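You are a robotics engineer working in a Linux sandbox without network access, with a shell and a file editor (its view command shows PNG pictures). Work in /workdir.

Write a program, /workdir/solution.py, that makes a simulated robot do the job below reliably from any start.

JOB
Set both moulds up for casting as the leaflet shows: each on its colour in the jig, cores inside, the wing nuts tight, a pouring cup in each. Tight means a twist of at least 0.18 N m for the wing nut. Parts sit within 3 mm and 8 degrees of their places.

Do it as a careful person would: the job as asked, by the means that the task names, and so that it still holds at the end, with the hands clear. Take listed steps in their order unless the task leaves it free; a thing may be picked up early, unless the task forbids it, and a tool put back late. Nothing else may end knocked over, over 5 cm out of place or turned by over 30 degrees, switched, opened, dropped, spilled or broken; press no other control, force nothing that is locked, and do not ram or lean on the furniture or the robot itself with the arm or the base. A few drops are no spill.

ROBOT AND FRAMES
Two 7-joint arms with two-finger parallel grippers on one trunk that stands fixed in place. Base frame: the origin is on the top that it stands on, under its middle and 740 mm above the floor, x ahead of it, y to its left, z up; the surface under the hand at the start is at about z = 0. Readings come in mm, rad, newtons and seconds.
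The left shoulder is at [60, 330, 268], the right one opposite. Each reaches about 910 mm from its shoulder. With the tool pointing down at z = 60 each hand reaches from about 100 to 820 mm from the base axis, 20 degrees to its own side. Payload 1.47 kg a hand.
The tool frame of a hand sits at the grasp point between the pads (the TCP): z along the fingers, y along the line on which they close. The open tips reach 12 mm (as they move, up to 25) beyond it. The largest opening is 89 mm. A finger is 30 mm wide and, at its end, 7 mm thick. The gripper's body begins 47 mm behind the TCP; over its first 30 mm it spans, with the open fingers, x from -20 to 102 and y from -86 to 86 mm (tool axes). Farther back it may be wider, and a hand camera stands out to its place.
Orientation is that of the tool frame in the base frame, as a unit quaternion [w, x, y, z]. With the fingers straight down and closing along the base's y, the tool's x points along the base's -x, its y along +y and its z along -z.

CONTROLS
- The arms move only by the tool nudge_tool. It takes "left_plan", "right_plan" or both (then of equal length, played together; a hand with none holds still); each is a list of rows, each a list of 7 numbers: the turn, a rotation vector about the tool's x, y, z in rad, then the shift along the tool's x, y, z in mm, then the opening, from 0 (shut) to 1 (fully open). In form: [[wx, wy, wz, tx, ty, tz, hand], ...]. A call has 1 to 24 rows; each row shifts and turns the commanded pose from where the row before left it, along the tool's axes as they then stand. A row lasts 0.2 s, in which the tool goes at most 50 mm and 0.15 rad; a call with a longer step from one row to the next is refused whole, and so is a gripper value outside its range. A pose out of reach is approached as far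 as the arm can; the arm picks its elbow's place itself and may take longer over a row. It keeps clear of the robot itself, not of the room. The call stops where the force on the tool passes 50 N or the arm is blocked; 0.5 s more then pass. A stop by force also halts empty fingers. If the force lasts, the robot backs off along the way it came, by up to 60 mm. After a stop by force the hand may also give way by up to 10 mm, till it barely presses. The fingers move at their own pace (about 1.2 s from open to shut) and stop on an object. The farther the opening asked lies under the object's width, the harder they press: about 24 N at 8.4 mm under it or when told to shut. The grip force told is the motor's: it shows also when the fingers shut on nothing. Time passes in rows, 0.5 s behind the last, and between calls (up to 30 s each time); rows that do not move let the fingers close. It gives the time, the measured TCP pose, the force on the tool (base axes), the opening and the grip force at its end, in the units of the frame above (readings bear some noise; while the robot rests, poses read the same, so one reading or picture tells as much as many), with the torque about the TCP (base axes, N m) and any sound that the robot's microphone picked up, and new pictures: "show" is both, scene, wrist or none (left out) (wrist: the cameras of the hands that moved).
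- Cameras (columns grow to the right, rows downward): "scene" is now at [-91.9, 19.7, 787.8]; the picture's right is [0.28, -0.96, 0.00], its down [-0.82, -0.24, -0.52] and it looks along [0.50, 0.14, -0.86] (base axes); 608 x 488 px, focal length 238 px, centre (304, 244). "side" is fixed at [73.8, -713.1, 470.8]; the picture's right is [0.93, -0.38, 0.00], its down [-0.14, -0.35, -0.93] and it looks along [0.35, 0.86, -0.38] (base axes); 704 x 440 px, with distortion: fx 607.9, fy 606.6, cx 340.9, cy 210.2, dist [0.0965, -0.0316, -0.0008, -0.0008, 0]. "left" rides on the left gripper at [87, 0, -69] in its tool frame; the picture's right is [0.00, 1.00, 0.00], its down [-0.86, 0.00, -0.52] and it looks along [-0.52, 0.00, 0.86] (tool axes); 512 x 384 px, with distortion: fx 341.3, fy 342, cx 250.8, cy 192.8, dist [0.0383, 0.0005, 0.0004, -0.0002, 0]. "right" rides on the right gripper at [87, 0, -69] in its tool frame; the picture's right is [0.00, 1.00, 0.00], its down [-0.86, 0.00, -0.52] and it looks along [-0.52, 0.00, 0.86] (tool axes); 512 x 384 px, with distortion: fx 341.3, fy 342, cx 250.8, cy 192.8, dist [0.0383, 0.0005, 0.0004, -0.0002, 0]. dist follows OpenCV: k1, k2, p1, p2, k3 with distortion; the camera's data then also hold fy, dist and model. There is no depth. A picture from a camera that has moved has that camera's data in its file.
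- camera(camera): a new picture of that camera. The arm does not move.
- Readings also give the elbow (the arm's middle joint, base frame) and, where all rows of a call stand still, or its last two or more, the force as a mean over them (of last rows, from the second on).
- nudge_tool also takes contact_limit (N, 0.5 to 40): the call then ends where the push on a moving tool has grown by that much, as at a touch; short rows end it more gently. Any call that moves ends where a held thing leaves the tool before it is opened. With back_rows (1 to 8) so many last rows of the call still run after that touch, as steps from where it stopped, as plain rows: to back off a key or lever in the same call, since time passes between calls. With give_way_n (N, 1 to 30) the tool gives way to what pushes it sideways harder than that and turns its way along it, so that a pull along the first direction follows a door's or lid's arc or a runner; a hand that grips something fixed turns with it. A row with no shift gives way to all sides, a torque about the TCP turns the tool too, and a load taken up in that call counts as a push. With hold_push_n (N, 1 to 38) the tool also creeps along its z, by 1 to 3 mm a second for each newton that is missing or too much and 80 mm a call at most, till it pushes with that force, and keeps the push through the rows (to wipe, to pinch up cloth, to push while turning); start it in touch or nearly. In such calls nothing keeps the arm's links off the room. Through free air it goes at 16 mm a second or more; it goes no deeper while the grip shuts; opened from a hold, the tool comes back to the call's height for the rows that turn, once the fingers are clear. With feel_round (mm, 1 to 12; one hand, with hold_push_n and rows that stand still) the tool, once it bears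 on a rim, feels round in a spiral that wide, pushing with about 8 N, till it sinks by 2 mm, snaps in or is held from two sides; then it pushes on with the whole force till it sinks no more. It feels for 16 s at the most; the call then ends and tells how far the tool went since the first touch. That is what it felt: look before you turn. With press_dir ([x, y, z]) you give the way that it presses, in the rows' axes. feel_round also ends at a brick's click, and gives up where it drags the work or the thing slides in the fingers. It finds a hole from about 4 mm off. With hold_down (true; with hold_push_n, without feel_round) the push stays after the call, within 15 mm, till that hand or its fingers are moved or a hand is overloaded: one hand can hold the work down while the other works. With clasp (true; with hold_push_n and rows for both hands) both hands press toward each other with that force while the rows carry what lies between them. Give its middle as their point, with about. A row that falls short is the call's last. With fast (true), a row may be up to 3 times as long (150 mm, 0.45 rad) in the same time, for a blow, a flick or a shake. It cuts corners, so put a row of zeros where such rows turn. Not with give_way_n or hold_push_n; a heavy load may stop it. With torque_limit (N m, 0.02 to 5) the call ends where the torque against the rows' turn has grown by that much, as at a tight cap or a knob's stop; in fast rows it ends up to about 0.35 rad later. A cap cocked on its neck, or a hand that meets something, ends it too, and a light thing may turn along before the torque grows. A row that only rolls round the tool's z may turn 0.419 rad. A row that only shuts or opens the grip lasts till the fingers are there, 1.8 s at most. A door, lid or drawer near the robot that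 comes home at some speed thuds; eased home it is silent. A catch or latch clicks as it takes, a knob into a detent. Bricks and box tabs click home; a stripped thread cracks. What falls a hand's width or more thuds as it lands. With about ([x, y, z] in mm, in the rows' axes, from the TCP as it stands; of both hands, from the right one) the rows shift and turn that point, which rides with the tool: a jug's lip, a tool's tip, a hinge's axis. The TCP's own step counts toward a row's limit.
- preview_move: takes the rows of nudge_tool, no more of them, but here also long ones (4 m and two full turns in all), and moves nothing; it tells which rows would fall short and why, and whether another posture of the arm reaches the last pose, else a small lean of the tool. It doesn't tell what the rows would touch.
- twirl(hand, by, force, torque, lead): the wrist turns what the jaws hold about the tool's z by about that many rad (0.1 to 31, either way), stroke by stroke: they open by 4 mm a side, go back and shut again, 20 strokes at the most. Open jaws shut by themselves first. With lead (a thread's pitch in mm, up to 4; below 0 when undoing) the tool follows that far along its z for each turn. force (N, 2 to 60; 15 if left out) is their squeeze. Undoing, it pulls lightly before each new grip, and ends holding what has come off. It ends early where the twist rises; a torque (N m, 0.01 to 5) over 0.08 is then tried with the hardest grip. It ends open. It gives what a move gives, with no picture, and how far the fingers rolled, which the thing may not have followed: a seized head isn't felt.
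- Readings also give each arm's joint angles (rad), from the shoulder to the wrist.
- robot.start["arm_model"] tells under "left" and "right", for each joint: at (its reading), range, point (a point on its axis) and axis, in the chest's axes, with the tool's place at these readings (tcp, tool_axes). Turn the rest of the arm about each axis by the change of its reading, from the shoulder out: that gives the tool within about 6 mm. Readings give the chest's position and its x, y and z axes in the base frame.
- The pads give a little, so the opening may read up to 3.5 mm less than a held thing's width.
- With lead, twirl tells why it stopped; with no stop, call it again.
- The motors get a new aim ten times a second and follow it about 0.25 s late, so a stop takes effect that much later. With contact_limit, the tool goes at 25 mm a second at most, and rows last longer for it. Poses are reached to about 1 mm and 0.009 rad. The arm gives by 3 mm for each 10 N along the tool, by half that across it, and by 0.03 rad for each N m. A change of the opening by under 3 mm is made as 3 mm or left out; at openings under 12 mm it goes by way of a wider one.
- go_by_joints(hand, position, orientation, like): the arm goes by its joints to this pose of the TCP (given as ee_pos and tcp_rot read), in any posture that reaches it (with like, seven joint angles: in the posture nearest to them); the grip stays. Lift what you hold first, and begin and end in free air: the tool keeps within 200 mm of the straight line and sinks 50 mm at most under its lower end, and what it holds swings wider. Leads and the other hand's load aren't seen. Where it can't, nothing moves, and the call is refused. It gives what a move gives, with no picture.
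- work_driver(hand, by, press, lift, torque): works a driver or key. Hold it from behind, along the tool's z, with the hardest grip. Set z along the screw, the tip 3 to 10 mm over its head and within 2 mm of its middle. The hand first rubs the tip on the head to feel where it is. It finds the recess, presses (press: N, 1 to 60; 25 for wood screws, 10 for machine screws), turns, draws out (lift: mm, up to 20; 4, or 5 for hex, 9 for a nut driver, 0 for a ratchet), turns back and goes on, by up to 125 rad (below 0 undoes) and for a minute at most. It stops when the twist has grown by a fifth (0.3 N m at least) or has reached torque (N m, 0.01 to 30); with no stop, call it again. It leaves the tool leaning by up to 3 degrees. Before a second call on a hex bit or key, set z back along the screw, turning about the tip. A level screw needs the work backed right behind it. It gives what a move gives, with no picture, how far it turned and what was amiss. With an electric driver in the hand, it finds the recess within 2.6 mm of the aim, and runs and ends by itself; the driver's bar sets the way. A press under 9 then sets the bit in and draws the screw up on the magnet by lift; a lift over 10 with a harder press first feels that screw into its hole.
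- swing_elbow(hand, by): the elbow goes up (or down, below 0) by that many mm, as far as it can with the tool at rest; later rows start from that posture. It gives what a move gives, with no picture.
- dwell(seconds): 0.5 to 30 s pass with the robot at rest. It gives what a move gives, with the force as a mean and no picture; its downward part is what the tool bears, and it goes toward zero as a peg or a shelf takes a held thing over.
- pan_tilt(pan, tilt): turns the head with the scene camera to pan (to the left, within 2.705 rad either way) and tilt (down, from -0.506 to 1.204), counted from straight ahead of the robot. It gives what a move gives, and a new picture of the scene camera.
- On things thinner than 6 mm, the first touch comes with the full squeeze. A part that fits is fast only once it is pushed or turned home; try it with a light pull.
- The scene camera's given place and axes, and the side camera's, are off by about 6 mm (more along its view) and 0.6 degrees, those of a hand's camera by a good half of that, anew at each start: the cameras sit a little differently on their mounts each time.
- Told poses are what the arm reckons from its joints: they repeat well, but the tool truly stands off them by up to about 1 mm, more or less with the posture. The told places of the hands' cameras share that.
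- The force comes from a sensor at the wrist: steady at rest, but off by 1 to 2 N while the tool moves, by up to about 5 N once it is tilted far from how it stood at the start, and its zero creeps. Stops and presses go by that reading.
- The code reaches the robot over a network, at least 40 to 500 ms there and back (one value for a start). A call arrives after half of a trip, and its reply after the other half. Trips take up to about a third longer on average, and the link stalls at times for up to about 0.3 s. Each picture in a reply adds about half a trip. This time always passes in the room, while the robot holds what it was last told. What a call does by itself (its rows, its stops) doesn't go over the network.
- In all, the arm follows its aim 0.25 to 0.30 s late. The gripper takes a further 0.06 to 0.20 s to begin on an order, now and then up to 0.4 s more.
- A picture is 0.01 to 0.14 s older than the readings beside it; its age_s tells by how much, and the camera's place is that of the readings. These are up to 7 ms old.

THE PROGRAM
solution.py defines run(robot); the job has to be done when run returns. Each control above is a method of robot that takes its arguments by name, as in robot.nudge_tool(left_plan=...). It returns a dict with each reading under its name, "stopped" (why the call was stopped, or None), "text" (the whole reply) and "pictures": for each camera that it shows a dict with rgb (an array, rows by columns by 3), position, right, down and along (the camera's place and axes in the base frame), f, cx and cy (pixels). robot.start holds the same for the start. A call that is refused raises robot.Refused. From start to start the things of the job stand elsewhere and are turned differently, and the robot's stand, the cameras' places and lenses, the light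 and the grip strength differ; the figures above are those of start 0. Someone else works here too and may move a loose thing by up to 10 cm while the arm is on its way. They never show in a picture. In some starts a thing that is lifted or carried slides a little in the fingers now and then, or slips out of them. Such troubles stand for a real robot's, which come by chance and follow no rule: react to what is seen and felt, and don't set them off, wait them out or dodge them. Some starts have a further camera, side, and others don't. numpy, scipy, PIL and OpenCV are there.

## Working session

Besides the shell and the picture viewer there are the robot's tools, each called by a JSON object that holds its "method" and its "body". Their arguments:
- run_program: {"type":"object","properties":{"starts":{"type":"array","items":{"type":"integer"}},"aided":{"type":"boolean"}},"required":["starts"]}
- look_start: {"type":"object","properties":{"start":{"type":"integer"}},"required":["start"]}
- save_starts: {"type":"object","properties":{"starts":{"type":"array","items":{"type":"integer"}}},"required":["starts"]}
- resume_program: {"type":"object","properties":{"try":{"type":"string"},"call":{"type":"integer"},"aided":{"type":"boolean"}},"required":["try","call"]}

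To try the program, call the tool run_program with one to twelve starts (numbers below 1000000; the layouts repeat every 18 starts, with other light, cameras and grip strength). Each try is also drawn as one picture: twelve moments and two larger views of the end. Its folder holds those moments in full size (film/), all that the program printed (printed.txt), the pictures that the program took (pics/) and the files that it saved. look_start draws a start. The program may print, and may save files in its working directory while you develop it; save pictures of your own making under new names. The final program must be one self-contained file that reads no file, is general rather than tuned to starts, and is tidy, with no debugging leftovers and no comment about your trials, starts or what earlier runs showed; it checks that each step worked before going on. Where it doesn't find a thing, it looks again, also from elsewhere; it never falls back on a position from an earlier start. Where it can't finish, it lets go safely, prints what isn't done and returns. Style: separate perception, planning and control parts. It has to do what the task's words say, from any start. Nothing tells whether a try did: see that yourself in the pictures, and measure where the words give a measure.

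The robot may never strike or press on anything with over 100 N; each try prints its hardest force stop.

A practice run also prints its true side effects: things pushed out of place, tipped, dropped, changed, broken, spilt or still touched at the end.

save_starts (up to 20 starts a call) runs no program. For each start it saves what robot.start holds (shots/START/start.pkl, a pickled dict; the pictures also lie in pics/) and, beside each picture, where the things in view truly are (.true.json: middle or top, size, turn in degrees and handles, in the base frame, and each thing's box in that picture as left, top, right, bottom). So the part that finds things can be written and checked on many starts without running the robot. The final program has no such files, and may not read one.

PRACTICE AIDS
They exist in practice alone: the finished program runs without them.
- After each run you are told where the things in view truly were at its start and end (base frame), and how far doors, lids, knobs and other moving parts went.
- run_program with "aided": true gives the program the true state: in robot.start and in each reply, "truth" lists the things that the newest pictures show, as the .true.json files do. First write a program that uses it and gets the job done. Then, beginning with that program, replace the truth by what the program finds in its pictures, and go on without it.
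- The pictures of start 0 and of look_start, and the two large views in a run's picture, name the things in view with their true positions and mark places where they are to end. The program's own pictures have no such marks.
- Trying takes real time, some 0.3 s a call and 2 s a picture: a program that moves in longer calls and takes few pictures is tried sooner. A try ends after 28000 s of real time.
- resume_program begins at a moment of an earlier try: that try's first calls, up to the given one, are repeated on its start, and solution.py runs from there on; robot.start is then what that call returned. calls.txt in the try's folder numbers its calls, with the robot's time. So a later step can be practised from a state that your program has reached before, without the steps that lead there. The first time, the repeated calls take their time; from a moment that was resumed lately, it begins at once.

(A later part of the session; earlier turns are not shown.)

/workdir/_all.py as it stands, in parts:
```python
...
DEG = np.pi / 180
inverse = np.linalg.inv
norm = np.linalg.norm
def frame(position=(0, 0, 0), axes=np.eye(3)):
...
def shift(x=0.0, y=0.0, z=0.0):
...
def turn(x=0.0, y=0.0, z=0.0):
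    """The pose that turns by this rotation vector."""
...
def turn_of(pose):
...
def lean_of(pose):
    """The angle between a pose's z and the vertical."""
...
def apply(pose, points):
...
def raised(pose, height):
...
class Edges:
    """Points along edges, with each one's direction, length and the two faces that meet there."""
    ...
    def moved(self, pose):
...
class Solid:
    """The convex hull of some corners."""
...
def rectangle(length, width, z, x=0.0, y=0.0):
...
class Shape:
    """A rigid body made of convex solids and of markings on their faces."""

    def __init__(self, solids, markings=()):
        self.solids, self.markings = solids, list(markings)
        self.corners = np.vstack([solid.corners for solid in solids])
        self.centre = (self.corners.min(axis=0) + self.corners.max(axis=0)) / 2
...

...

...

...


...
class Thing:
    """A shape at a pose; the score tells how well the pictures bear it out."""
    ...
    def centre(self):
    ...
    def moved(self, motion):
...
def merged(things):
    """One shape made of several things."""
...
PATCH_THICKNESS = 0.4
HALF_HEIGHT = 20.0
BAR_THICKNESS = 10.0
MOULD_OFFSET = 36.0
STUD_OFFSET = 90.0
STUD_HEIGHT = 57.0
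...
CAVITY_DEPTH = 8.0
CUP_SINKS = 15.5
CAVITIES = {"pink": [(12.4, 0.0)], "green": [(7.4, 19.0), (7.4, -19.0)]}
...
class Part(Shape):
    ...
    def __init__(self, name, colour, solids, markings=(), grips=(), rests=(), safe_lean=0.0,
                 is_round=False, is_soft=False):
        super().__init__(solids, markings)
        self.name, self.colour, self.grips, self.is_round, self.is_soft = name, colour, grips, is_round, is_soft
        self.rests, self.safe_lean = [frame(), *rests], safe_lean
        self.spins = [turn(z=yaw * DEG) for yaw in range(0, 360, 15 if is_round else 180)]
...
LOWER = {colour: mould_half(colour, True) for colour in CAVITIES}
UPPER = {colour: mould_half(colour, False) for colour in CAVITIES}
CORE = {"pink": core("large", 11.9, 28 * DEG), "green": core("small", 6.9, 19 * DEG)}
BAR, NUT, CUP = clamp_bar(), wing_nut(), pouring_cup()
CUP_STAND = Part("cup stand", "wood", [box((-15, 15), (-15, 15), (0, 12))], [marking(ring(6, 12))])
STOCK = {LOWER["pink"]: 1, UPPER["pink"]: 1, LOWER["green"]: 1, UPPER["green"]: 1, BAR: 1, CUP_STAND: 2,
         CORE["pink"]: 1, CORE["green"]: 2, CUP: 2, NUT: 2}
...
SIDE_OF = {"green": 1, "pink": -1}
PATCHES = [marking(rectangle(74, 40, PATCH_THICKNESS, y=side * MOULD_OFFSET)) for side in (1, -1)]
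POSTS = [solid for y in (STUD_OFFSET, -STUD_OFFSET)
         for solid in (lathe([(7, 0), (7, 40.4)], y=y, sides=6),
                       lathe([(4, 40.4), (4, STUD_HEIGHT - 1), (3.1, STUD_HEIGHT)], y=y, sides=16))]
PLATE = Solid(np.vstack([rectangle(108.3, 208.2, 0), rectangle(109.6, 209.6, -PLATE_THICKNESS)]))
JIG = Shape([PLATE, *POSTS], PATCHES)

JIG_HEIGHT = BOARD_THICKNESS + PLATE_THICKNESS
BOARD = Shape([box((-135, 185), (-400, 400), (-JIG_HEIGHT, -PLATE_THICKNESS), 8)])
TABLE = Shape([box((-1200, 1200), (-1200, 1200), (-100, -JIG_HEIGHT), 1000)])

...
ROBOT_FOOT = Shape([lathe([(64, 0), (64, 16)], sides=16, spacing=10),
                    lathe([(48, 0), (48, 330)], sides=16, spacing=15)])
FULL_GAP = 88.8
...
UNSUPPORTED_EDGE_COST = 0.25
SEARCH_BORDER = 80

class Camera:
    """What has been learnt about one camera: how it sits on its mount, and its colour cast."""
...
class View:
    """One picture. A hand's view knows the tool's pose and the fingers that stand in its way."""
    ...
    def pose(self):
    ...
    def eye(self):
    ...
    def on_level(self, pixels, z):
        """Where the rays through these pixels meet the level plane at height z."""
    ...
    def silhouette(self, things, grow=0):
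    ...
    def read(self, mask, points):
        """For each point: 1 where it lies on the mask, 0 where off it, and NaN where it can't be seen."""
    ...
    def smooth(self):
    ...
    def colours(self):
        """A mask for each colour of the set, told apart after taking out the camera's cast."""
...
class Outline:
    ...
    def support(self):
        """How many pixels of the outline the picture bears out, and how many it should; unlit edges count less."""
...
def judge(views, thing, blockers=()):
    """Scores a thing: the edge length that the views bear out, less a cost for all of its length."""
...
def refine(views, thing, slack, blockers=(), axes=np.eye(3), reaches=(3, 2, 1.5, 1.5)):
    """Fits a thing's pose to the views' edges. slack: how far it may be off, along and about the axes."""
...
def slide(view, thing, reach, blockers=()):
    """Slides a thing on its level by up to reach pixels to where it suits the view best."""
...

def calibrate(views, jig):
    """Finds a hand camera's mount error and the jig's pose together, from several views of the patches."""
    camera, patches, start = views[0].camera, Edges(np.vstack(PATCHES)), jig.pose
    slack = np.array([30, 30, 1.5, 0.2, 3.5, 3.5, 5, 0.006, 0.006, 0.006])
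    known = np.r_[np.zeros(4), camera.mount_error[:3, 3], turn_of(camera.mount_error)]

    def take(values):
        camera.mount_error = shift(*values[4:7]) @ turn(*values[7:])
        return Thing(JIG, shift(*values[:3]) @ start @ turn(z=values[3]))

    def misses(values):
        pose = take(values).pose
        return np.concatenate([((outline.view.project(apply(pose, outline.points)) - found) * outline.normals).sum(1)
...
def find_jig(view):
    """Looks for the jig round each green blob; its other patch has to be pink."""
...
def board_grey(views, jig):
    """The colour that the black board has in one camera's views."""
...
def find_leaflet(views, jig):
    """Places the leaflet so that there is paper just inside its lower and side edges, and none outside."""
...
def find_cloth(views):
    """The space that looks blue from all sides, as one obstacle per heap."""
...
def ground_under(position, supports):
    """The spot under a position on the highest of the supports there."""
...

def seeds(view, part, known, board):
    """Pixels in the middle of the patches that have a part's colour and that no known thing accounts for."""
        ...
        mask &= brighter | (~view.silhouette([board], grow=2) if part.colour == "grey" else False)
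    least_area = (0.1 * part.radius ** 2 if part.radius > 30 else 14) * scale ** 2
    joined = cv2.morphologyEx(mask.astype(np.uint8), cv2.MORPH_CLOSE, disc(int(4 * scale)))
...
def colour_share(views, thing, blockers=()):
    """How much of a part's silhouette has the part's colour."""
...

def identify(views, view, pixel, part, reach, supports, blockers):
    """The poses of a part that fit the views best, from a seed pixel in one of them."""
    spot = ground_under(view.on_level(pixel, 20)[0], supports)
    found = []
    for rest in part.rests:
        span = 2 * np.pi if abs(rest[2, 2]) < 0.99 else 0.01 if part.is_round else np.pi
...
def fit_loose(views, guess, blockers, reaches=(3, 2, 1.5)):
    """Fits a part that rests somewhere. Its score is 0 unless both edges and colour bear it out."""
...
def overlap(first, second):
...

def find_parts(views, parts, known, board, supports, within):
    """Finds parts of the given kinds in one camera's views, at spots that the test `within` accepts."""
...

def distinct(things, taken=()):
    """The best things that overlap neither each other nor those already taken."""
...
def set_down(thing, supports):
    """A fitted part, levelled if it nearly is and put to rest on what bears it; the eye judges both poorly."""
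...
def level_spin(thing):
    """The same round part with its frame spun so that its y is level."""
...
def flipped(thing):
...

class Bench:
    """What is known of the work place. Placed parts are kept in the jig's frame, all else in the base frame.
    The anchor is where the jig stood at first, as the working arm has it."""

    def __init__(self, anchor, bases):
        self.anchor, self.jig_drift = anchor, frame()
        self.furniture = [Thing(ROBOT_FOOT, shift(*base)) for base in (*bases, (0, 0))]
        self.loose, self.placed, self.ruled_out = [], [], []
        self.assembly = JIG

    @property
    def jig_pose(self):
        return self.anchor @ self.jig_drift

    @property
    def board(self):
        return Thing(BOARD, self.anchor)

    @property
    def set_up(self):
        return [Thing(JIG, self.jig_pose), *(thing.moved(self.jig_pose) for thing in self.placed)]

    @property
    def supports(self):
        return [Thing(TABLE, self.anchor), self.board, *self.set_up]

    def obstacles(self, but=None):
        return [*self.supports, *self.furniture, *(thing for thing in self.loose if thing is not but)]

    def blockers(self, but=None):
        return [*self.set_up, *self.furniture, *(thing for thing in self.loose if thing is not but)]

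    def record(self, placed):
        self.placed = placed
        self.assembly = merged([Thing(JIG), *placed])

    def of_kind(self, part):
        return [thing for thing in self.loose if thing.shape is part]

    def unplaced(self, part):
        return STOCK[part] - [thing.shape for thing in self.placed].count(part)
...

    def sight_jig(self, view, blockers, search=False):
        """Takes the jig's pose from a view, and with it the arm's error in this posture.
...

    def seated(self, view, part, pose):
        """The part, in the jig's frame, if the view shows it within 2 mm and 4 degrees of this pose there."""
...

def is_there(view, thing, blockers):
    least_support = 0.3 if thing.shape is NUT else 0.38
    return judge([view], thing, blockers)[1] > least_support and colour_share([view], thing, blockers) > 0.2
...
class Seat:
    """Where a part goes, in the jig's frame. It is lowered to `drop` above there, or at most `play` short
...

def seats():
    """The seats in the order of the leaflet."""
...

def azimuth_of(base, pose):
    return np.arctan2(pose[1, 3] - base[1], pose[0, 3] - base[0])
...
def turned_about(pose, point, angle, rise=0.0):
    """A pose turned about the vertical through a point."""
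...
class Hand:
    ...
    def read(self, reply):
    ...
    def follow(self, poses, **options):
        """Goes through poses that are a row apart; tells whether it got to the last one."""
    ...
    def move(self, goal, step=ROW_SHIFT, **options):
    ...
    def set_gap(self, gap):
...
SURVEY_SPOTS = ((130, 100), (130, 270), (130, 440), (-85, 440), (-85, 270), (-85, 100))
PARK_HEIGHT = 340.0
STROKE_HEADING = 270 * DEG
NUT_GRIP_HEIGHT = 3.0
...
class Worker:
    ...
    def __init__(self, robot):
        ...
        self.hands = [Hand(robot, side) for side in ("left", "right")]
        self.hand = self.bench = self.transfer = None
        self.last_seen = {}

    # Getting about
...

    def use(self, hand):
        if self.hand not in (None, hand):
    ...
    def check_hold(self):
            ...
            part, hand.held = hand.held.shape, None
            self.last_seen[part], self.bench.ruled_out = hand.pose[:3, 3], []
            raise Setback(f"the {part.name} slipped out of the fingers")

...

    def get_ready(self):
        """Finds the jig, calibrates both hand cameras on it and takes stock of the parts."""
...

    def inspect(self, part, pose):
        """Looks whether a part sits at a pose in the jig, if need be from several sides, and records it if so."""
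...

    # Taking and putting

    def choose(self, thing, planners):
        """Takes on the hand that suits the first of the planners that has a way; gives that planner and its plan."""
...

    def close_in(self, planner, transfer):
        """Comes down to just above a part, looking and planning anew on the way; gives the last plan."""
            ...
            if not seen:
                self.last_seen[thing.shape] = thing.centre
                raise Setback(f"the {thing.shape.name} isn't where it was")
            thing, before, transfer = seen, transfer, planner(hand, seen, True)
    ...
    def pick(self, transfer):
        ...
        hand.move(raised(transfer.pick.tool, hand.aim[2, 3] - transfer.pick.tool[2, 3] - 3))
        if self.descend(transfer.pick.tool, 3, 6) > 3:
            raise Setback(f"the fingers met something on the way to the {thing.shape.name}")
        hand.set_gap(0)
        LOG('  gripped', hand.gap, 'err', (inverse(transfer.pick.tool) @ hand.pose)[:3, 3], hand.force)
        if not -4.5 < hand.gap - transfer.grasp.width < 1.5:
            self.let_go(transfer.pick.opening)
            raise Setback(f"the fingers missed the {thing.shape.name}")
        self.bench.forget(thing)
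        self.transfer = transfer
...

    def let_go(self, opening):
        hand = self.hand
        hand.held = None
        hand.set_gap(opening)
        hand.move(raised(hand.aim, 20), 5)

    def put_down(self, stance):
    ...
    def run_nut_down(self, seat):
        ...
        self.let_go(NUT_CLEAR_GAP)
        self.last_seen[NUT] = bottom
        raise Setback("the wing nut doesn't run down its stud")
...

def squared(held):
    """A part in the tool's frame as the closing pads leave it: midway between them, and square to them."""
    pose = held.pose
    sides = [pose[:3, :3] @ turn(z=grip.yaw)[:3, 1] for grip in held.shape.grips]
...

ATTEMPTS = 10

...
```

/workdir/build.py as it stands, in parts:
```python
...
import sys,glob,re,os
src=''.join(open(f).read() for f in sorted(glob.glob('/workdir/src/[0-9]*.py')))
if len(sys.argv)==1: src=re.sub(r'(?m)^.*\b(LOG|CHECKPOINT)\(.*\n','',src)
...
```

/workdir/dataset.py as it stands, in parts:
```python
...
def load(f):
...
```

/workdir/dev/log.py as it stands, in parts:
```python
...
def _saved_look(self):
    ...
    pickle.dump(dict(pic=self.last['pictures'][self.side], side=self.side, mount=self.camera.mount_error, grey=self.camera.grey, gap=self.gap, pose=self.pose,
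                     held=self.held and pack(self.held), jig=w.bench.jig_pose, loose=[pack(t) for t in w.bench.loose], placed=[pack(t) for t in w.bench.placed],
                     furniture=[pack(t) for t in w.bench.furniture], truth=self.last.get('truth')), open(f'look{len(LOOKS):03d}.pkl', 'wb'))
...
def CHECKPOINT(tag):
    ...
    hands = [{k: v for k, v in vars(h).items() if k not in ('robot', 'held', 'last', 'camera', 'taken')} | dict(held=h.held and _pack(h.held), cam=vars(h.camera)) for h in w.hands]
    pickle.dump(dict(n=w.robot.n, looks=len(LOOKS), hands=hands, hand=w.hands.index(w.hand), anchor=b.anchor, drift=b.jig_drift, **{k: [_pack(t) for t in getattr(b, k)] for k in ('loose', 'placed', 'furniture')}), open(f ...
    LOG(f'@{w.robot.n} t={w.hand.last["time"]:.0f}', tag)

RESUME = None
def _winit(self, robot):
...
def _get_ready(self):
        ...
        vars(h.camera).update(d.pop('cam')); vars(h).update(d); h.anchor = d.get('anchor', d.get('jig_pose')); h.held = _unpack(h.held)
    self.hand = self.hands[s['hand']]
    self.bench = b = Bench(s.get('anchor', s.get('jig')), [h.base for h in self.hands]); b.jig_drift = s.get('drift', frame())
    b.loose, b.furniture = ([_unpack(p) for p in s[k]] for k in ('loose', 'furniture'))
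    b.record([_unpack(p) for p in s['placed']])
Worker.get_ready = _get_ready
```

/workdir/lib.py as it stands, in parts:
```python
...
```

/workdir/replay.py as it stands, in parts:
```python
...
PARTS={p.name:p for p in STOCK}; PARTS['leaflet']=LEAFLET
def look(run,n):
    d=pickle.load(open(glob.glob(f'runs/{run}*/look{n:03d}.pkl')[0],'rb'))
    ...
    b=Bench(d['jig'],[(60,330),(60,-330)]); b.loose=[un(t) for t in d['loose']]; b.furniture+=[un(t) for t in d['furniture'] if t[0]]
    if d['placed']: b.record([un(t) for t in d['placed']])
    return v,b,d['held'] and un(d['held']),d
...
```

View /workdir/m1.png

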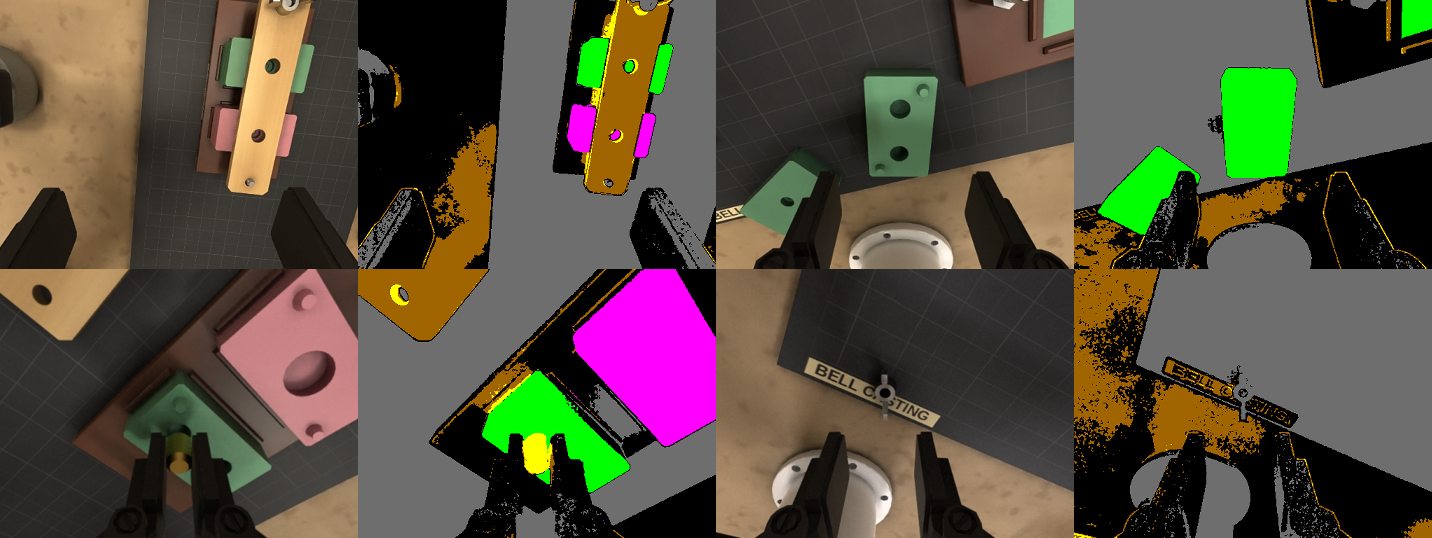

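```bash
cd /workdir; cat > edit.py <<'EOF'
def sub(f,a,b):
    import glob
    p=glob.glob('/workdir/src/'+f+'*.py')[0] if not f.startswith('dev') else '/workdir/'+f; s=open(p).read(); assert s.count(a)==1,(f,s.count(a),a); open(p,'w').write(s.replace(a,b))
def between(f,a,z,b):
    """replace from the start of a up to (not including) z"""
    import glob
    p=glob.glob('/workdir/src/'+f+'*.py')[0]; s=open(p).read(); assert s.count(a)==1,(f,s.count(a),a); i=s.index(a); j=s.index(z,i+1) if z else len(s); open(p,'w').write(s[:i]+b+s[j:])
EOF
python - <<'EOF'
from edit import *
# models
sub('10','''    """A rigid body made of convex solids and of markings on their faces."""

    def __init__(self, solids, markings=()):
        self.solids, self.markings = solids, list(markings)
''','''    """A rigid body made of convex solids and of markings on their faces; it may have one colour all over."""

    def __init__(self, solids, markings=(), colour=None):
        self.solids, self.markings, self.colour = solids, list(markings), colour
''')
sub('20','''        super().__init__(solids, markings)
        self.name, self.colour, self.grips, self.is_round, self.is_soft = name, colour, grips, is_round, is_soft
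''','''        super().__init__(solids, markings, colour)
        self.name, self.grips, self.is_round, self.is_soft = name, grips, is_round, is_soft
''')
sub('20','''JIG = Shape([PLATE, *POSTS], PATCHES)
''','''JIG = Shape([PLATE, *POSTS], PATCHES)
JIG_PIECES = [Shape([PLATE], colour="brown"), Shape(POSTS, colour="grey"),
              *(Shape([Solid(np.vstack([rectangle(74, 40, z, y=side * MOULD_OFFSET) for z in (0, PATCH_THICKNESS)]))],
                      colour=colour) for colour, side in SIDE_OF.items())]
''')
# calibration
between('30','def calibrate(','    def misses(values)','''def calibrate(views, jig):
    """Finds a hand camera's mount error and the jig's place on the board together, from views of the patches.
    Gives the jig, and by how many pixels its edges are missed."""
    camera, patches = views[0].camera, Edges(np.vstack(PATCHES))
    slack = np.array([30, 30, 0.2, 3.5, 3.5, 5, 0.006, 0.006, 0.006])
    known = np.r_[np.zeros(3), camera.mount_error[:3, 3], turn_of(camera.mount_error)]

    def take(values):
        camera.mount_error = shift(*values[3:6]) @ turn(*values[6:])
        return Thing(JIG, shift(*values[:2]) @ jig.pose @ turn(z=values[2]))

''')
# seeds
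between('36','def seeds(','    least_area =','''def ground_seen(view, pixel, supports):
    """The spot of the supports that bears a part seen at this pixel."""
    ray = view.on_level(pixel, np.arange(100.0, 8, -2)[:, None])
    borne = np.any([support.distance(ray - (0, 0, 11)) < 0 for support in supports], axis=0)
    return ground_under(ray[borne.argmax()], supports)


def seeds(view, part, known, board):
    """Pixels in the middle of the patches that have a part's colour and that no known thing accounts for."""
    scale = view.focal[0] / view.eye[2]
    alike = (None, "brass", "wood") if part.colour in ("brass", "wood") else (None, part.colour)
    mask = view.colours[part.colour] & ~view.finger_mask
    mask &= ~view.silhouette([thing for thing in known if thing.shape.colour in alike], grow=2)
    if part.colour in ("grey", "wood"):
        round_about = cv2.medianBlur(view.rgb, 2 * int(min(2 * part.radius, 60) * scale) + 1).sum(axis=2)
        brighter = view.smooth.sum(axis=2) > (1.35 if part.colour == "grey" else 1.1) * round_about + 10
        bright_ground = [thing for thing in known if thing.shape.colour in ("pink", "green", "wood")]
        bare_board = view.silhouette([board], grow=2) & ~view.silhouette(bright_ground)
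        mask &= brighter | (~bare_board if part.colour == "grey" else False)
''')
sub('36','''def identify(views, view, pixel, part, reach, supports, blockers):
    """The poses of a part that fit the views best, from a seed pixel in one of them."""
    spot = ground_under(view.on_level(pixel, 20)[0], supports)
    found = []
''','''def identify(views, view, pixel, spot, part, blockers):
    """The poses of a part near a spot that fit the views best, from a seed pixel in one of them."""
    found, reach = [], 0.4 * part.radius + 2
''')
between('36','def find_parts(','def distinct(','''def find_parts(views, parts, known, board, supports):
    """Finds parts of the given kinds on and round the board, in one camera's views."""
    found = []
    for _, kinds in itertools.groupby(parts, key=lambda part: (part.colour, part.radius > 30)):
        kinds, tried, guesses = list(kinds), [], []
        starts = [(view, pixel) for view in views for pixel in seeds(view, kinds[0], known + found, board)]
        for view, pixel in sorted(starts, key=lambda start: norm(start[1] - start[0].middle)):
            spot = ground_seen(view, pixel, supports)
            is_new = sum(norm(spot - other) < 0.6 * kinds[0].radius + 5 for other in tried) < 2
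            if is_new and board.distance(spot[None])[0] < 170:
                tried.append(spot)
                guesses += [guess for part in kinds for guess in identify(views, view, pixel, spot, part, known + found)]
        found += distinct(guesses, known + found)
    return found


''')
# bench
between('38','class Bench:','    def sight_jig(','''class Bench:
    """What is known of the work place. Placed parts are kept by their seats and in the jig's frame, all else in
    the base frame. The anchor is where the jig stood at first, as the working arm has it."""

    def __init__(self, anchor, bases):
        self.anchor, self.jig_drift = anchor, frame()
        self.furniture = [Thing(ROBOT_FOOT, shift(*base)) for base in (*bases, (0, 0))]
        self.loose, self.doubted, self.placed, self.last_seen = [], [], {}, {}
        self.assembly = JIG

    @property
    def jig_pose(self):
        return self.anchor @ self.jig_drift

    @property
    def board(self):
        return Thing(BOARD, self.anchor)

    @property
    def set_up(self):
        return [thing.moved(self.jig_pose) for thing in (*map(Thing, JIG_PIECES), *self.placed.values())]

    @property
    def supports(self):
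        return [Thing(TABLE, self.anchor), self.board, *self.set_up]

    def obstacles(self, but=None):
        return [*self.supports, *self.furniture, *(thing for thing in self.loose if thing is not but)]

    def blockers(self, but=None):
        return [*self.set_up, *self.furniture, *(thing for thing in self.loose if thing is not but)]

    def record(self, seat, thing):
        """Notes what sits in a seat; None empties it."""
        self.placed = {key: value for key, value in {**self.placed, seat: thing}.items() if value}
        self.assembly = merged([Thing(JIG), *self.placed.values()])

    def of_kind(self, part):
        return [thing for thing in self.loose if thing.shape is part]

    def unplaced(self, part):
        return STOCK[part] - [seat.part for seat in self.placed].count(part)

    def forget(self, thing):
        self.loose = [other for other in self.loose if other is not thing]

    def doubt(self, thing):
        """Drops a part that isn't as it seemed. It is to be looked for, and counts for less if seen there again."""
        self.forget(thing)
        self.doubted.append(thing)
        self.last_seen[thing.shape] = thing.centre

    def search(self, views, parts):
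        """Takes in what one camera's views show of these kinds of part, as far as the stock allows."""
        def discounted(thing):
            doubts = sum(old.shape is thing.shape and overlap(old, thing) for old in self.doubted)
            return replace(thing, score=thing.score * 0.4 ** doubts)

        others = [thing for thing in self.loose if thing.shape not in parts]
        found = find_parts(views, parts, [*self.set_up, *self.furniture, *others], self.board, self.supports)
        found = distinct([*(thing for thing in self.loose if thing.shape in parts), *map(discounted, found)])
        LOG('  found', [(t.shape.name[:9], *t.centre.round().astype(int).tolist(), round(lean_of(t.pose) / DEG), round(t.score)) for t in found])
        for part in parts:
            best = [thing for thing in found if thing.shape is part][:self.unplaced(part)]
            others += [level_spin(set_down(thing, self.supports)) for thing in best]
        self.loose = others

    def confirm(self, views, thing):
        """Fits a loose part anew in close views. None, and it is doubted, if it isn't there."""
        blockers, rested = self.blockers(but=thing), set_down(thing, self.supports)
        guesses = [rested, slide(views[-1], rested, 5 * views[-1].scale(thing.centre), blockers)]
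        if thing.shape.colour == "brass":
            guesses += [flipped(guess) for guess in guesses]
        fits = [fit_loose(views, guess, blockers, (5, 3, 2, 1.5)) for guess in guesses]
        best = max(fits, key=lambda fit: fit.score * (0.85 if lean_of(fit.pose) > 150 * DEG else 1))
        best = level_spin(set_down(best, self.supports))
        best = refine(views, best, (1, 1, 0.05, 1e-3, 1e-3, 0.05), blockers, reaches=(3, 2, 1.5))
        LOG('  confirm', thing.shape.name, best.centre, 'moved', best.centre - thing.centre, 'lean', round(lean_of(best.pose) / DEG), 'ratio', round(judge(views[-1:], best, blockers)[1], 2), 'col', round(colour_share(views[-1:], best, blockers), 2), [round(f.score) for f in fits])
        if not is_there(views[-1], best, blockers):
            return self.doubt(thing)
        self.forget(thing)
        self.loose.append(best)
        return best

''')
between('38','    def seated(','def is_there(','''    def seated(self, view, seat):
        """The seat's part, in the jig's frame, if the view shows it within 2 mm and 4 degrees of its place."""
        expected = Thing(seat.part, self.jig_pose @ seat.pose)
        others = [thing for thing in self.set_up if norm(thing.centre - expected.centre) > 4]
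        seen = refine([view], expected, (1, 1, 0.7, 0.02, 0.02, 0.05), others)
        error = inverse(expected.pose) @ seen.pose
        LOG('  seated', error[:3, 3], turn_of(error) / DEG, round(judge([view], seen, others)[1], 2), round(colour_share([view], seen, others), 2))
        if is_there(view, seen, others) and norm(seen.centre - expected.centre) < 2 and lean_of(error) < 4 * DEG:
            return Thing(seat.part, seat.pose @ shift(*0.5 * error[:2, 3]))
        return None


''')
sub('38','least_support = 0.3 if','least_support = 0.24 if')
# planning
between('40','def seats():','def azimuth_of','''def leaflet_steps():
    """The seats that each step of the leaflet fills, in its order."""
    moulds = [(colour, side * MOULD_OFFSET) for colour, side in SIDE_OF.items()]
    parting = PATCH_THICKNESS + HALF_HEIGHT
    top = parting + HALF_HEIGHT
    bar_top = top + BAR_THICKNESS
    return [
        [Seat(LOWER[colour], shift(0, y, PATCH_THICKNESS), 4, 1.0) for colour, y in moulds],
        [Seat(CORE[colour], shift(x, y, parting - CAVITY_DEPTH), CAVITY_DEPTH - 1, 2, 1)
         for colour, y in moulds for _, x in CAVITIES[colour]],
        [Seat(UPPER[colour], shift(0, y, parting), 19 - CAVITY_DEPTH, 1.6) for colour, y in moulds],
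        [Seat(BAR, shift(z=top) @ turn(z=90 * DEG), STUD_HEIGHT - top, 2)],
        [Seat(NUT, shift(0, side * STUD_OFFSET, bar_top), 1, 1.5, STUD_HEIGHT - bar_top - 0.5) for side in (1, -1)],
        [Seat(CUP, shift(0, y, bar_top - CUP_SINKS), CUP_SINKS, 2.5) for _, y in moulds],
    ]


''')
# work
sub('55','''        self.last_seen = {}
''','')
sub('55','''            self.last_seen[part], self.bench.ruled_out = hand.pose[:3, 3], []
''','''            self.bench.last_seen[part] = hand.pose[:3, 3]
''')
between('55','    def get_ready(','    def sight_jig(','''    def locate_jig(self):
        """Finds the jig roughly with the head's camera, if need be with the hands out of its way."""
        jig = find_jig(View(self.robot.start["pictures"]["scene"], Camera()))
        for pan, tilt in HEAD_POSES:
            if not jig:
                self.withdraw()
                jig = find_jig(View(self.robot.pan_tilt(pan=pan, tilt=tilt)["pictures"]["scene"], Camera()))
        if not jig:
            raise Setback("the jig isn't to be seen")
        return jig

    def calibrate(self, jig):
        """Calibrates the working hand's camera on the jig; gives the jig as this hand has it, and an overview."""
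        for _ in range(3):
            views = [self.look_at(apply(jig.pose, (x, y, 0)), distance, heading * DEG, pitch * DEG)
                     for x, y, distance, heading, pitch in CALIBRATION_VIEWS]
            fitted, miss = calibrate(views, slide(views[0], jig, 40))
            LOG('calibrated', self.hand.side, fitted.pose[:3, 3], self.hand.camera.mount_error[:3, 3], round(miss, 2))
            if miss < 0.7:
                return fitted, views[0]
            self.hand.camera.mount_error = frame()
            jig = find_jig(self.look_at(jig.pose[:3, 3], 330)) or jig
        raise Setback(f"the {self.hand.side} camera's views of the jig don't agree")

    def get_ready(self):
        """Finds the jig, calibrates both hand cameras on it and takes stock of the parts."""
        jig, surveys = self.locate_jig(), {}
        self.bench = bench = Bench(jig.pose, [hand.base for hand in self.hands])
        self.withdraw()
        for hand in self.hands:
            self.use(hand)
            hand.set_gap(FULL_GAP)
            jig, overview = self.calibrate(jig)
            bench.anchor = hand.anchor = jig.pose
            surveys[hand] = [overview, *self.survey()]
            hand.camera.grey = board_grey(surveys[hand], jig)
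        views = [view for views in surveys.values() for view in views]
        bench.furniture += [find_leaflet(views, jig), *find_cloth(views)]
        for hand, views in surveys.items():
            bench.anchor = hand.anchor
            bench.search(views, list(STOCK))
        LOG('stock', [(t.shape.name[:9], *t.centre.round().astype(int).tolist(), round(t.score)) for t in bench.loose])

    def find(self, part):
        """Looks for a part that has gone astray round where it was, and for a missing one all over the bench."""
        def sure():
            return sum(thing.score > SURE_SCORE for thing in bench.of_kind(part))

        bench = self.bench
        if part in bench.last_seen:
            spot, views, count = ground_under(bench.last_seen.pop(part), bench.supports), [], sure()
            self.hand.set_gap(FULL_GAP)
            for heading, distance in ((180, 260), (130, 200), (230, 200)):
                if sure() == count:
                    views.append(self.look_at(spot, distance, heading * DEG))
                    bench.search(views, [part] if len(views) > 1 else [])
        for (heading, distance), hand in itertools.product(((180, 300), (140, 240), (220, 240)), self.hands):
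            if not (sure() or any(thing.score > SURE_SCORE / 3 for thing in bench.of_kind(part))):
                self.use(hand)
                hand.set_gap(FULL_GAP)
                bench.search(self.survey(distance, heading * DEG), [part])
        if not bench.of_kind(part):
            raise Setback(f"no {part.name} is to be seen")

''')
between('55','    def inspect(','    # Taking and putting','''    def inspect(self, seats):
        """Looks whether these seats have their parts, if need be from several sides, and records what it sees."""
        hand, bench = self.hand, self.bench
        hand.set_gap(FULL_GAP)
        expected = [Thing(seat.part, bench.jig_pose @ seat.pose) for seat in seats]
        middle = np.mean([thing.centre for thing in expected], axis=0)
        for heading in (None, 180, 120, 240):
            view = self.look_at(middle, 175, heading * DEG) if heading else hand.look()
            bench.sight_jig(view, [thing for seat, thing in zip(seats, expected) if seat not in bench.placed])
            for seat in list(seats):
                seen = bench.seated(view, seat)
                if seen:
                    bench.record(seat, seen)
                    seats = [other for other in seats if other is not seat]
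            if not seats:
                return
        for seat in seats:
            bench.record(seat, None)
            bench.last_seen[seat.part] = apply(bench.jig_pose, seat.pose[:3, 3])
        raise Setback(f"the {seats[0].part.name} doesn't sit in its place")

''')
between('55','    def choose(','    def close_in(','''    def choose(self, things, planners):
        """Takes on the hand that suits the first of the planners that has a way; gives that planner and its plan."""
        for planner, thing in itertools.product(planners, things):
            drafts = [(draft.cost + (hand is not self.hand), hand) for hand in self.hands
                      for draft in [planner(hand, thing, False)] if draft]
            for _, hand in sorted(drafts, key=lambda entry: entry[0]):
                self.use(hand)
                transfer = planner(hand, thing, True)
                if transfer:
                    return planner, transfer
        self.bench.doubt(things[0])
        raise Setback(f"neither hand has a way to take the {things[0].shape.name}")

''')
sub('55','''                self.last_seen[thing.shape] = thing.centre
''','')
sub('55','''            self.let_go(transfer.pick.opening)
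            raise Setback(f"the fingers missed''','''            self.let_go(transfer.pick.opening)
            self.bench.doubt(thing)
            raise Setback(f"the fingers missed''')
sub('55','''        if self.descend(transfer.pick.tool, 3, 6) > 3:
''','''        if self.descend(transfer.pick.tool, 3, 6) > 3:
            self.bench.doubt(thing)
''')
sub('55','self.last_seen[NUT] = bottom','bench.last_seen[NUT] = bottom')
sub('55','''    def let_go(self, opening):
        hand = self.hand
        hand.held = None
        hand.set_gap(opening)
        hand.move(raised(hand.aim, 20), 5)
''','''    def let_go(self, opening):
        hand = self.hand
        hand.held = None
        hand.set_gap(opening)
        hand.follow([raised(hand.aim, height) for height in (3, 8, 14, 22, 32, 45)])
''')
sub('55','''    def use(self, hand):''','''    def withdraw(self):
        """Takes both hands clear of the work."""
        for hand in self.hands:
            self.park(hand)

    def use(self, hand):''')
between('55','        hand = self.hand\n        for step in range(28):','\n\ndef squared','''        hand, twists = self.hand, [0.0]
        while len(twists) < 30 and min(twists[-2:]) < TIGHT and (len(twists) < 8 or max(twists[-3:]) > 0.06):
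            hand.follow([turned_about(hand.aim, axis, -2 * DEG if twists[-1] < 1.4 * TIGHT else 0)] * 3)
            twists.append(hand.torque[2])
            LOG('    twist', hand.torque[2], hand.gap, round(hand.heading() / DEG))
        return min(twists[-2:]) >= TIGHT
''')
sub('55','''PARK_HEIGHT = 340.0
''','''HEAD_POSES = ((0.2, 1.0), (-0.3, 1.0), (0.7, 1.0), (0.2, 0.7))
PARK_HEIGHT = 340.0
SURE_SCORE = 50.0
''')
between('60','ATTEMPTS = 10',None,'''ATTEMPTS_PER_SEAT = 10


def advance(worker, seat):
    """Brings a part into its seat or, where it lies badly for that, to a spot from which it is easier to take."""
    bench = worker.bench
    worker.find(seat.part)
    place = apply(bench.jig_pose, seat.pose[:3, 3])
    things = sorted(bench.of_kind(seat.part), key=lambda thing: (thing.score < SURE_SCORE, norm(thing.centre - place)))
    planners = [partial(plan_seating, bench, seat), partial(plan_standing, bench), partial(plan_laying, bench)]
    transfer = worker.close_in(*worker.choose(things, planners))
    worker.pick(transfer)
    if not transfer.seat:
        worker.put_down(transfer.place)
    elif seat.part is NUT:
        worker.start_nut(seat, transfer.place.tool)
        bench.record(seat, Thing(NUT, worker.run_nut_down(seat)))
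    else:
        worker.insert(seat, transfer.place.tool)
        worker.let_go(transfer.place.opening)
        worker.inspect([seat])


def complete(worker, step):
    """Fills the seats of one step of the leaflet, and looks again at those parts that could have been moved since."""
    for _ in range(ATTEMPTS_PER_SEAT * len(step)):
        empty = [seat for seat in step if seat not in worker.bench.placed]
        CHECKPOINT('SEAT ' + (empty[0].part.name if empty else 'review'))
        try:
            if empty:
                advance(worker, empty[0])
            elif len(step) > 1 and step[0].part is not NUT:
                return worker.inspect(step)
            else:
                return None
        except Setback as setback:
            LOG('SETBACK', setback)
            print(f"Setback: {setback}.")
            worker.recover()
    raise Setback("one step keeps going wrong")


def run(robot):
    worker, steps = Worker(robot), leaflet_steps()
    STEPS_FOR_LOG(steps)
    try:
        worker.get_ready()
        for step in steps:
            complete(worker, step)
    except (Setback, robot.Refused) as trouble:
        print(f"Stopped: {trouble}.")
        worker.recover()
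    worker.withdraw()
    for seat in itertools.chain(*steps):
        if not (worker.bench and seat in worker.bench.placed):
            print(f"Not done: the {seat.part.name} isn't in its place.")
''')
sub('55','''        hand = self.hand
        try:
            hand.move(raised(hand.aim, 30), 10)''','''        hand = self.hand or self.hands[0]
        try:
            hand.move(raised(hand.aim, 30), 10)''')
sub('dev/log.py',"placed=[pack(t) for t in w.bench.placed]","placed=[pack(t) for t in w.bench.placed.values()]")
sub('dev/log.py',"for k in ('loose', 'placed', 'furniture')})","for k in ('loose', 'doubted', 'furniture')}, placed={SEATS.index(s): _pack(t) for s, t in b.placed.items()}, last={p.name: x for p, x in b.last_seen.items()})")
sub('dev/log.py',"    b.record([_unpack(p) for p in s['placed']])","""    for i, p in (s['placed'].items() if isinstance(s['placed'], dict) else enumerate(s['placed'])): b.record(SEATS[i], _unpack(p))
    b.doubted = [_unpack(p) for p in s.get('doubted', [])]; b.last_seen = {PARTS[k]: x for k, x in s.get('last', {}).items()}""")
sub('dev/log.py',"RESUME = None","SEATS = []\ndef STEPS_FOR_LOG(steps): SEATS[:] = itertools.chain(*steps)\nRESUME = None")
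EOF
sed -i 's/\\b(LOG|CHECKPOINT)/\\b(LOG|CHECKPOINT|STEPS_FOR_LOG)/' build.py; grep -n STEPS build.py
sed -i "s/if d\['placed'\]: b.record(\[un(t) for t in d\['placed'\]\])/for t in d['placed']: b.record(min(SEATS,key=lambda s:(s.part.name!=t[0],norm(s.pose[:3,3]-t[1][:3,3]))),un(t))/; s/^def look(run,n):/SEATS=sum(leaflet_steps(),[])\ndef look(run,n):/" replay.py
cat > t_det.py <<'EOF'
from dataset import *
import time,sys
S.LOG=lambda *a:None
sel=[f for f in FILES if not sys.argv[1:] or any(f'start{a}/' in f for a in sys.argv[1:])]
for f in sel:
    d,V,T=load(f); t0=time.time(); jig=Thing(JIG,d['left']['jig'])
    for h in V: V[h][0].camera.grey=board_grey(V[h],jig)
    allv=V['left'][7:]+V['right'][7:]
    b=Bench(jig.pose,[(60,330),(60,-330)]); b.furniture+=[find_leaflet(allv,jig),*find_cloth(allv)]; t1=time.time()
    for h in V: b.search(V[h][7:]+V[h][:1],list(STOCK))
    found=b.loose; used=[];ok=[]; out=''
    for t in T:
        if t['name'] in PARTS:
            m=[x for x in found if x.shape.name==t['name'] and norm(x.centre-t['centre'])<8]
            if not m: out+=f"\n   MISSED {t['name']} {t['centre']} {t['tilt']}"; continue
            x=m[0]; used.append(x); e=norm(x.centre-t['centre']); dl=lean_of(x.pose)/DEG-t['tilt']
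            ok.append(round(x.score))
            if e>2.5 or abs(dl)>5: out+=f"\n   off {t['name']} {(x.centre-t['centre']).round(1)} {round(dl)} {t['tilt']} {round(x.score)}"
    print(f[9:16],round(time.time()-t1),'s low scores',sorted(ok)[:4],'extra',[(x.shape.name,(x.centre-jig.pose[:3,3]).round().tolist(),round(x.score)) for x in found if x not in used and not (x.shape is CUP_STAND and norm(abs(x.centre-jig.pose[:3,3])-(85,305,8))<4)],out)
EOF
timeout 570 python t_det.py
```

```text
4:if len(sys.argv)==1: src=re.sub(r'(?m)^.*\b(LOG|CHECKPOINT|STEPS_FOR_LOG)\(.*\n','',src)
start1/ 35 s low scores [3, 58, 75, 132] extra [] 
   off small brass core [ 1.4 -3.1 -0. ] 0 90 58
start12 46 s low scores [51, 115, 125, 186] extra [] 
start19 36 s low scores [23, 73, 120, 149] extra [] 
   MISSED wing nut [144.0, 266.0, 20.0] 0
start20 30 s low scores [24, 73, 103, 135] extra [] 
start22 27 s low scores [13, 53, 144, 159] extra [] 
start24 40 s low scores [11, 109, 140, 154] extra [] 
start25 48 s low scores [58, 138, 154, 187] extra [] 
start29 32 s low scores [88, 144, 147, 172] extra [] 
start30 36 s low scores [21, 122, 162, 189] extra [] 
start32 29 s low scores [10, 76, 138, 197] extra [] 
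start33 37 s low scores [88, 91, 159, 176] extra [] 
start35 32 s low scores [51, 99, 139, 169] extra [] 
```

```bash
cd /workdir; python - <<'EOF'
from edit import *
between('55','    def find(self, part):','    def sight_jig(','''    def find(self, part):
        """Looks for a part that has gone astray round where it was, and for a missing one all over the bench."""
        bench = self.bench
        if part in bench.last_seen:
            spot, views = ground_under(bench.last_seen.pop(part), bench.supports), []
            count = bench.count_likely(part)
            self.hand.set_gap(FULL_GAP)
            for heading, distance in ((180, 260), (130, 200), (230, 200)):
                if bench.count_likely(part) <= count:
                    views.append(self.look_at(spot, distance, heading * DEG))
                    if len(views) > 1:
                        bench.search(views, [part])
        for _ in range(2 * len(SEARCH_VIEWS)):
            if bench.count_likely(part):
                break
            (heading, distance), hand = next(self.search_rounds)
            self.use(hand)
            hand.set_gap(FULL_GAP)
            bench.search(self.survey(distance, heading * DEG), [part])
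        if not bench.of_kind(part):
            raise Setback(f"no {part.name} is to be seen")

''')
sub('55','''        self.hand = self.bench = self.transfer = None
''','''        self.hand = self.bench = self.transfer = None
        self.search_rounds = itertools.cycle(itertools.product(SEARCH_VIEWS, self.hands))
''')
sub('55','''SURE_SCORE = 50.0
''','')
sub('55','''HEAD_POSES =''','''SEARCH_VIEWS = ((180, 250), (135, 230), (225, 230))  # heading in degrees, and distance
HEAD_POSES =''')
sub('38','''    def search(self, views, parts):
        """Takes in what one camera's views show of these kinds of part, as far as the stock allows."""
        def discounted(thing):
            doubts = sum(old.shape is thing.shape and overlap(old, thing) for old in self.doubted)
            return replace(thing, score=thing.score * 0.4 ** doubts)

''','''    def doubts_on(self, thing):
        return sum(old.shape is thing.shape and overlap(old, thing) for old in self.doubted)

    def count_likely(self, part):
        return sum(thing.score > SURE_SCORE or not self.doubts_on(thing) for thing in self.of_kind(part))

    def search(self, views, parts):
        """Takes in what one camera's views show of these kinds of part, as far as the stock allows."""
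''')
sub('38','''        found = distinct([*(thing for thing in self.loose if thing.shape in parts), *map(discounted, found)])
''','''        found = [replace(thing, score=thing.score * 0.4 ** self.doubts_on(thing)) for thing in found]
        found = distinct([*(thing for thing in self.loose if thing.shape in parts), *found])
''')
sub('30','SEARCH_BORDER = 80','SURE_SCORE = 50.0\nSEARCH_BORDER = 80')
EOF
python build.py log
```

```text
(no output)
```

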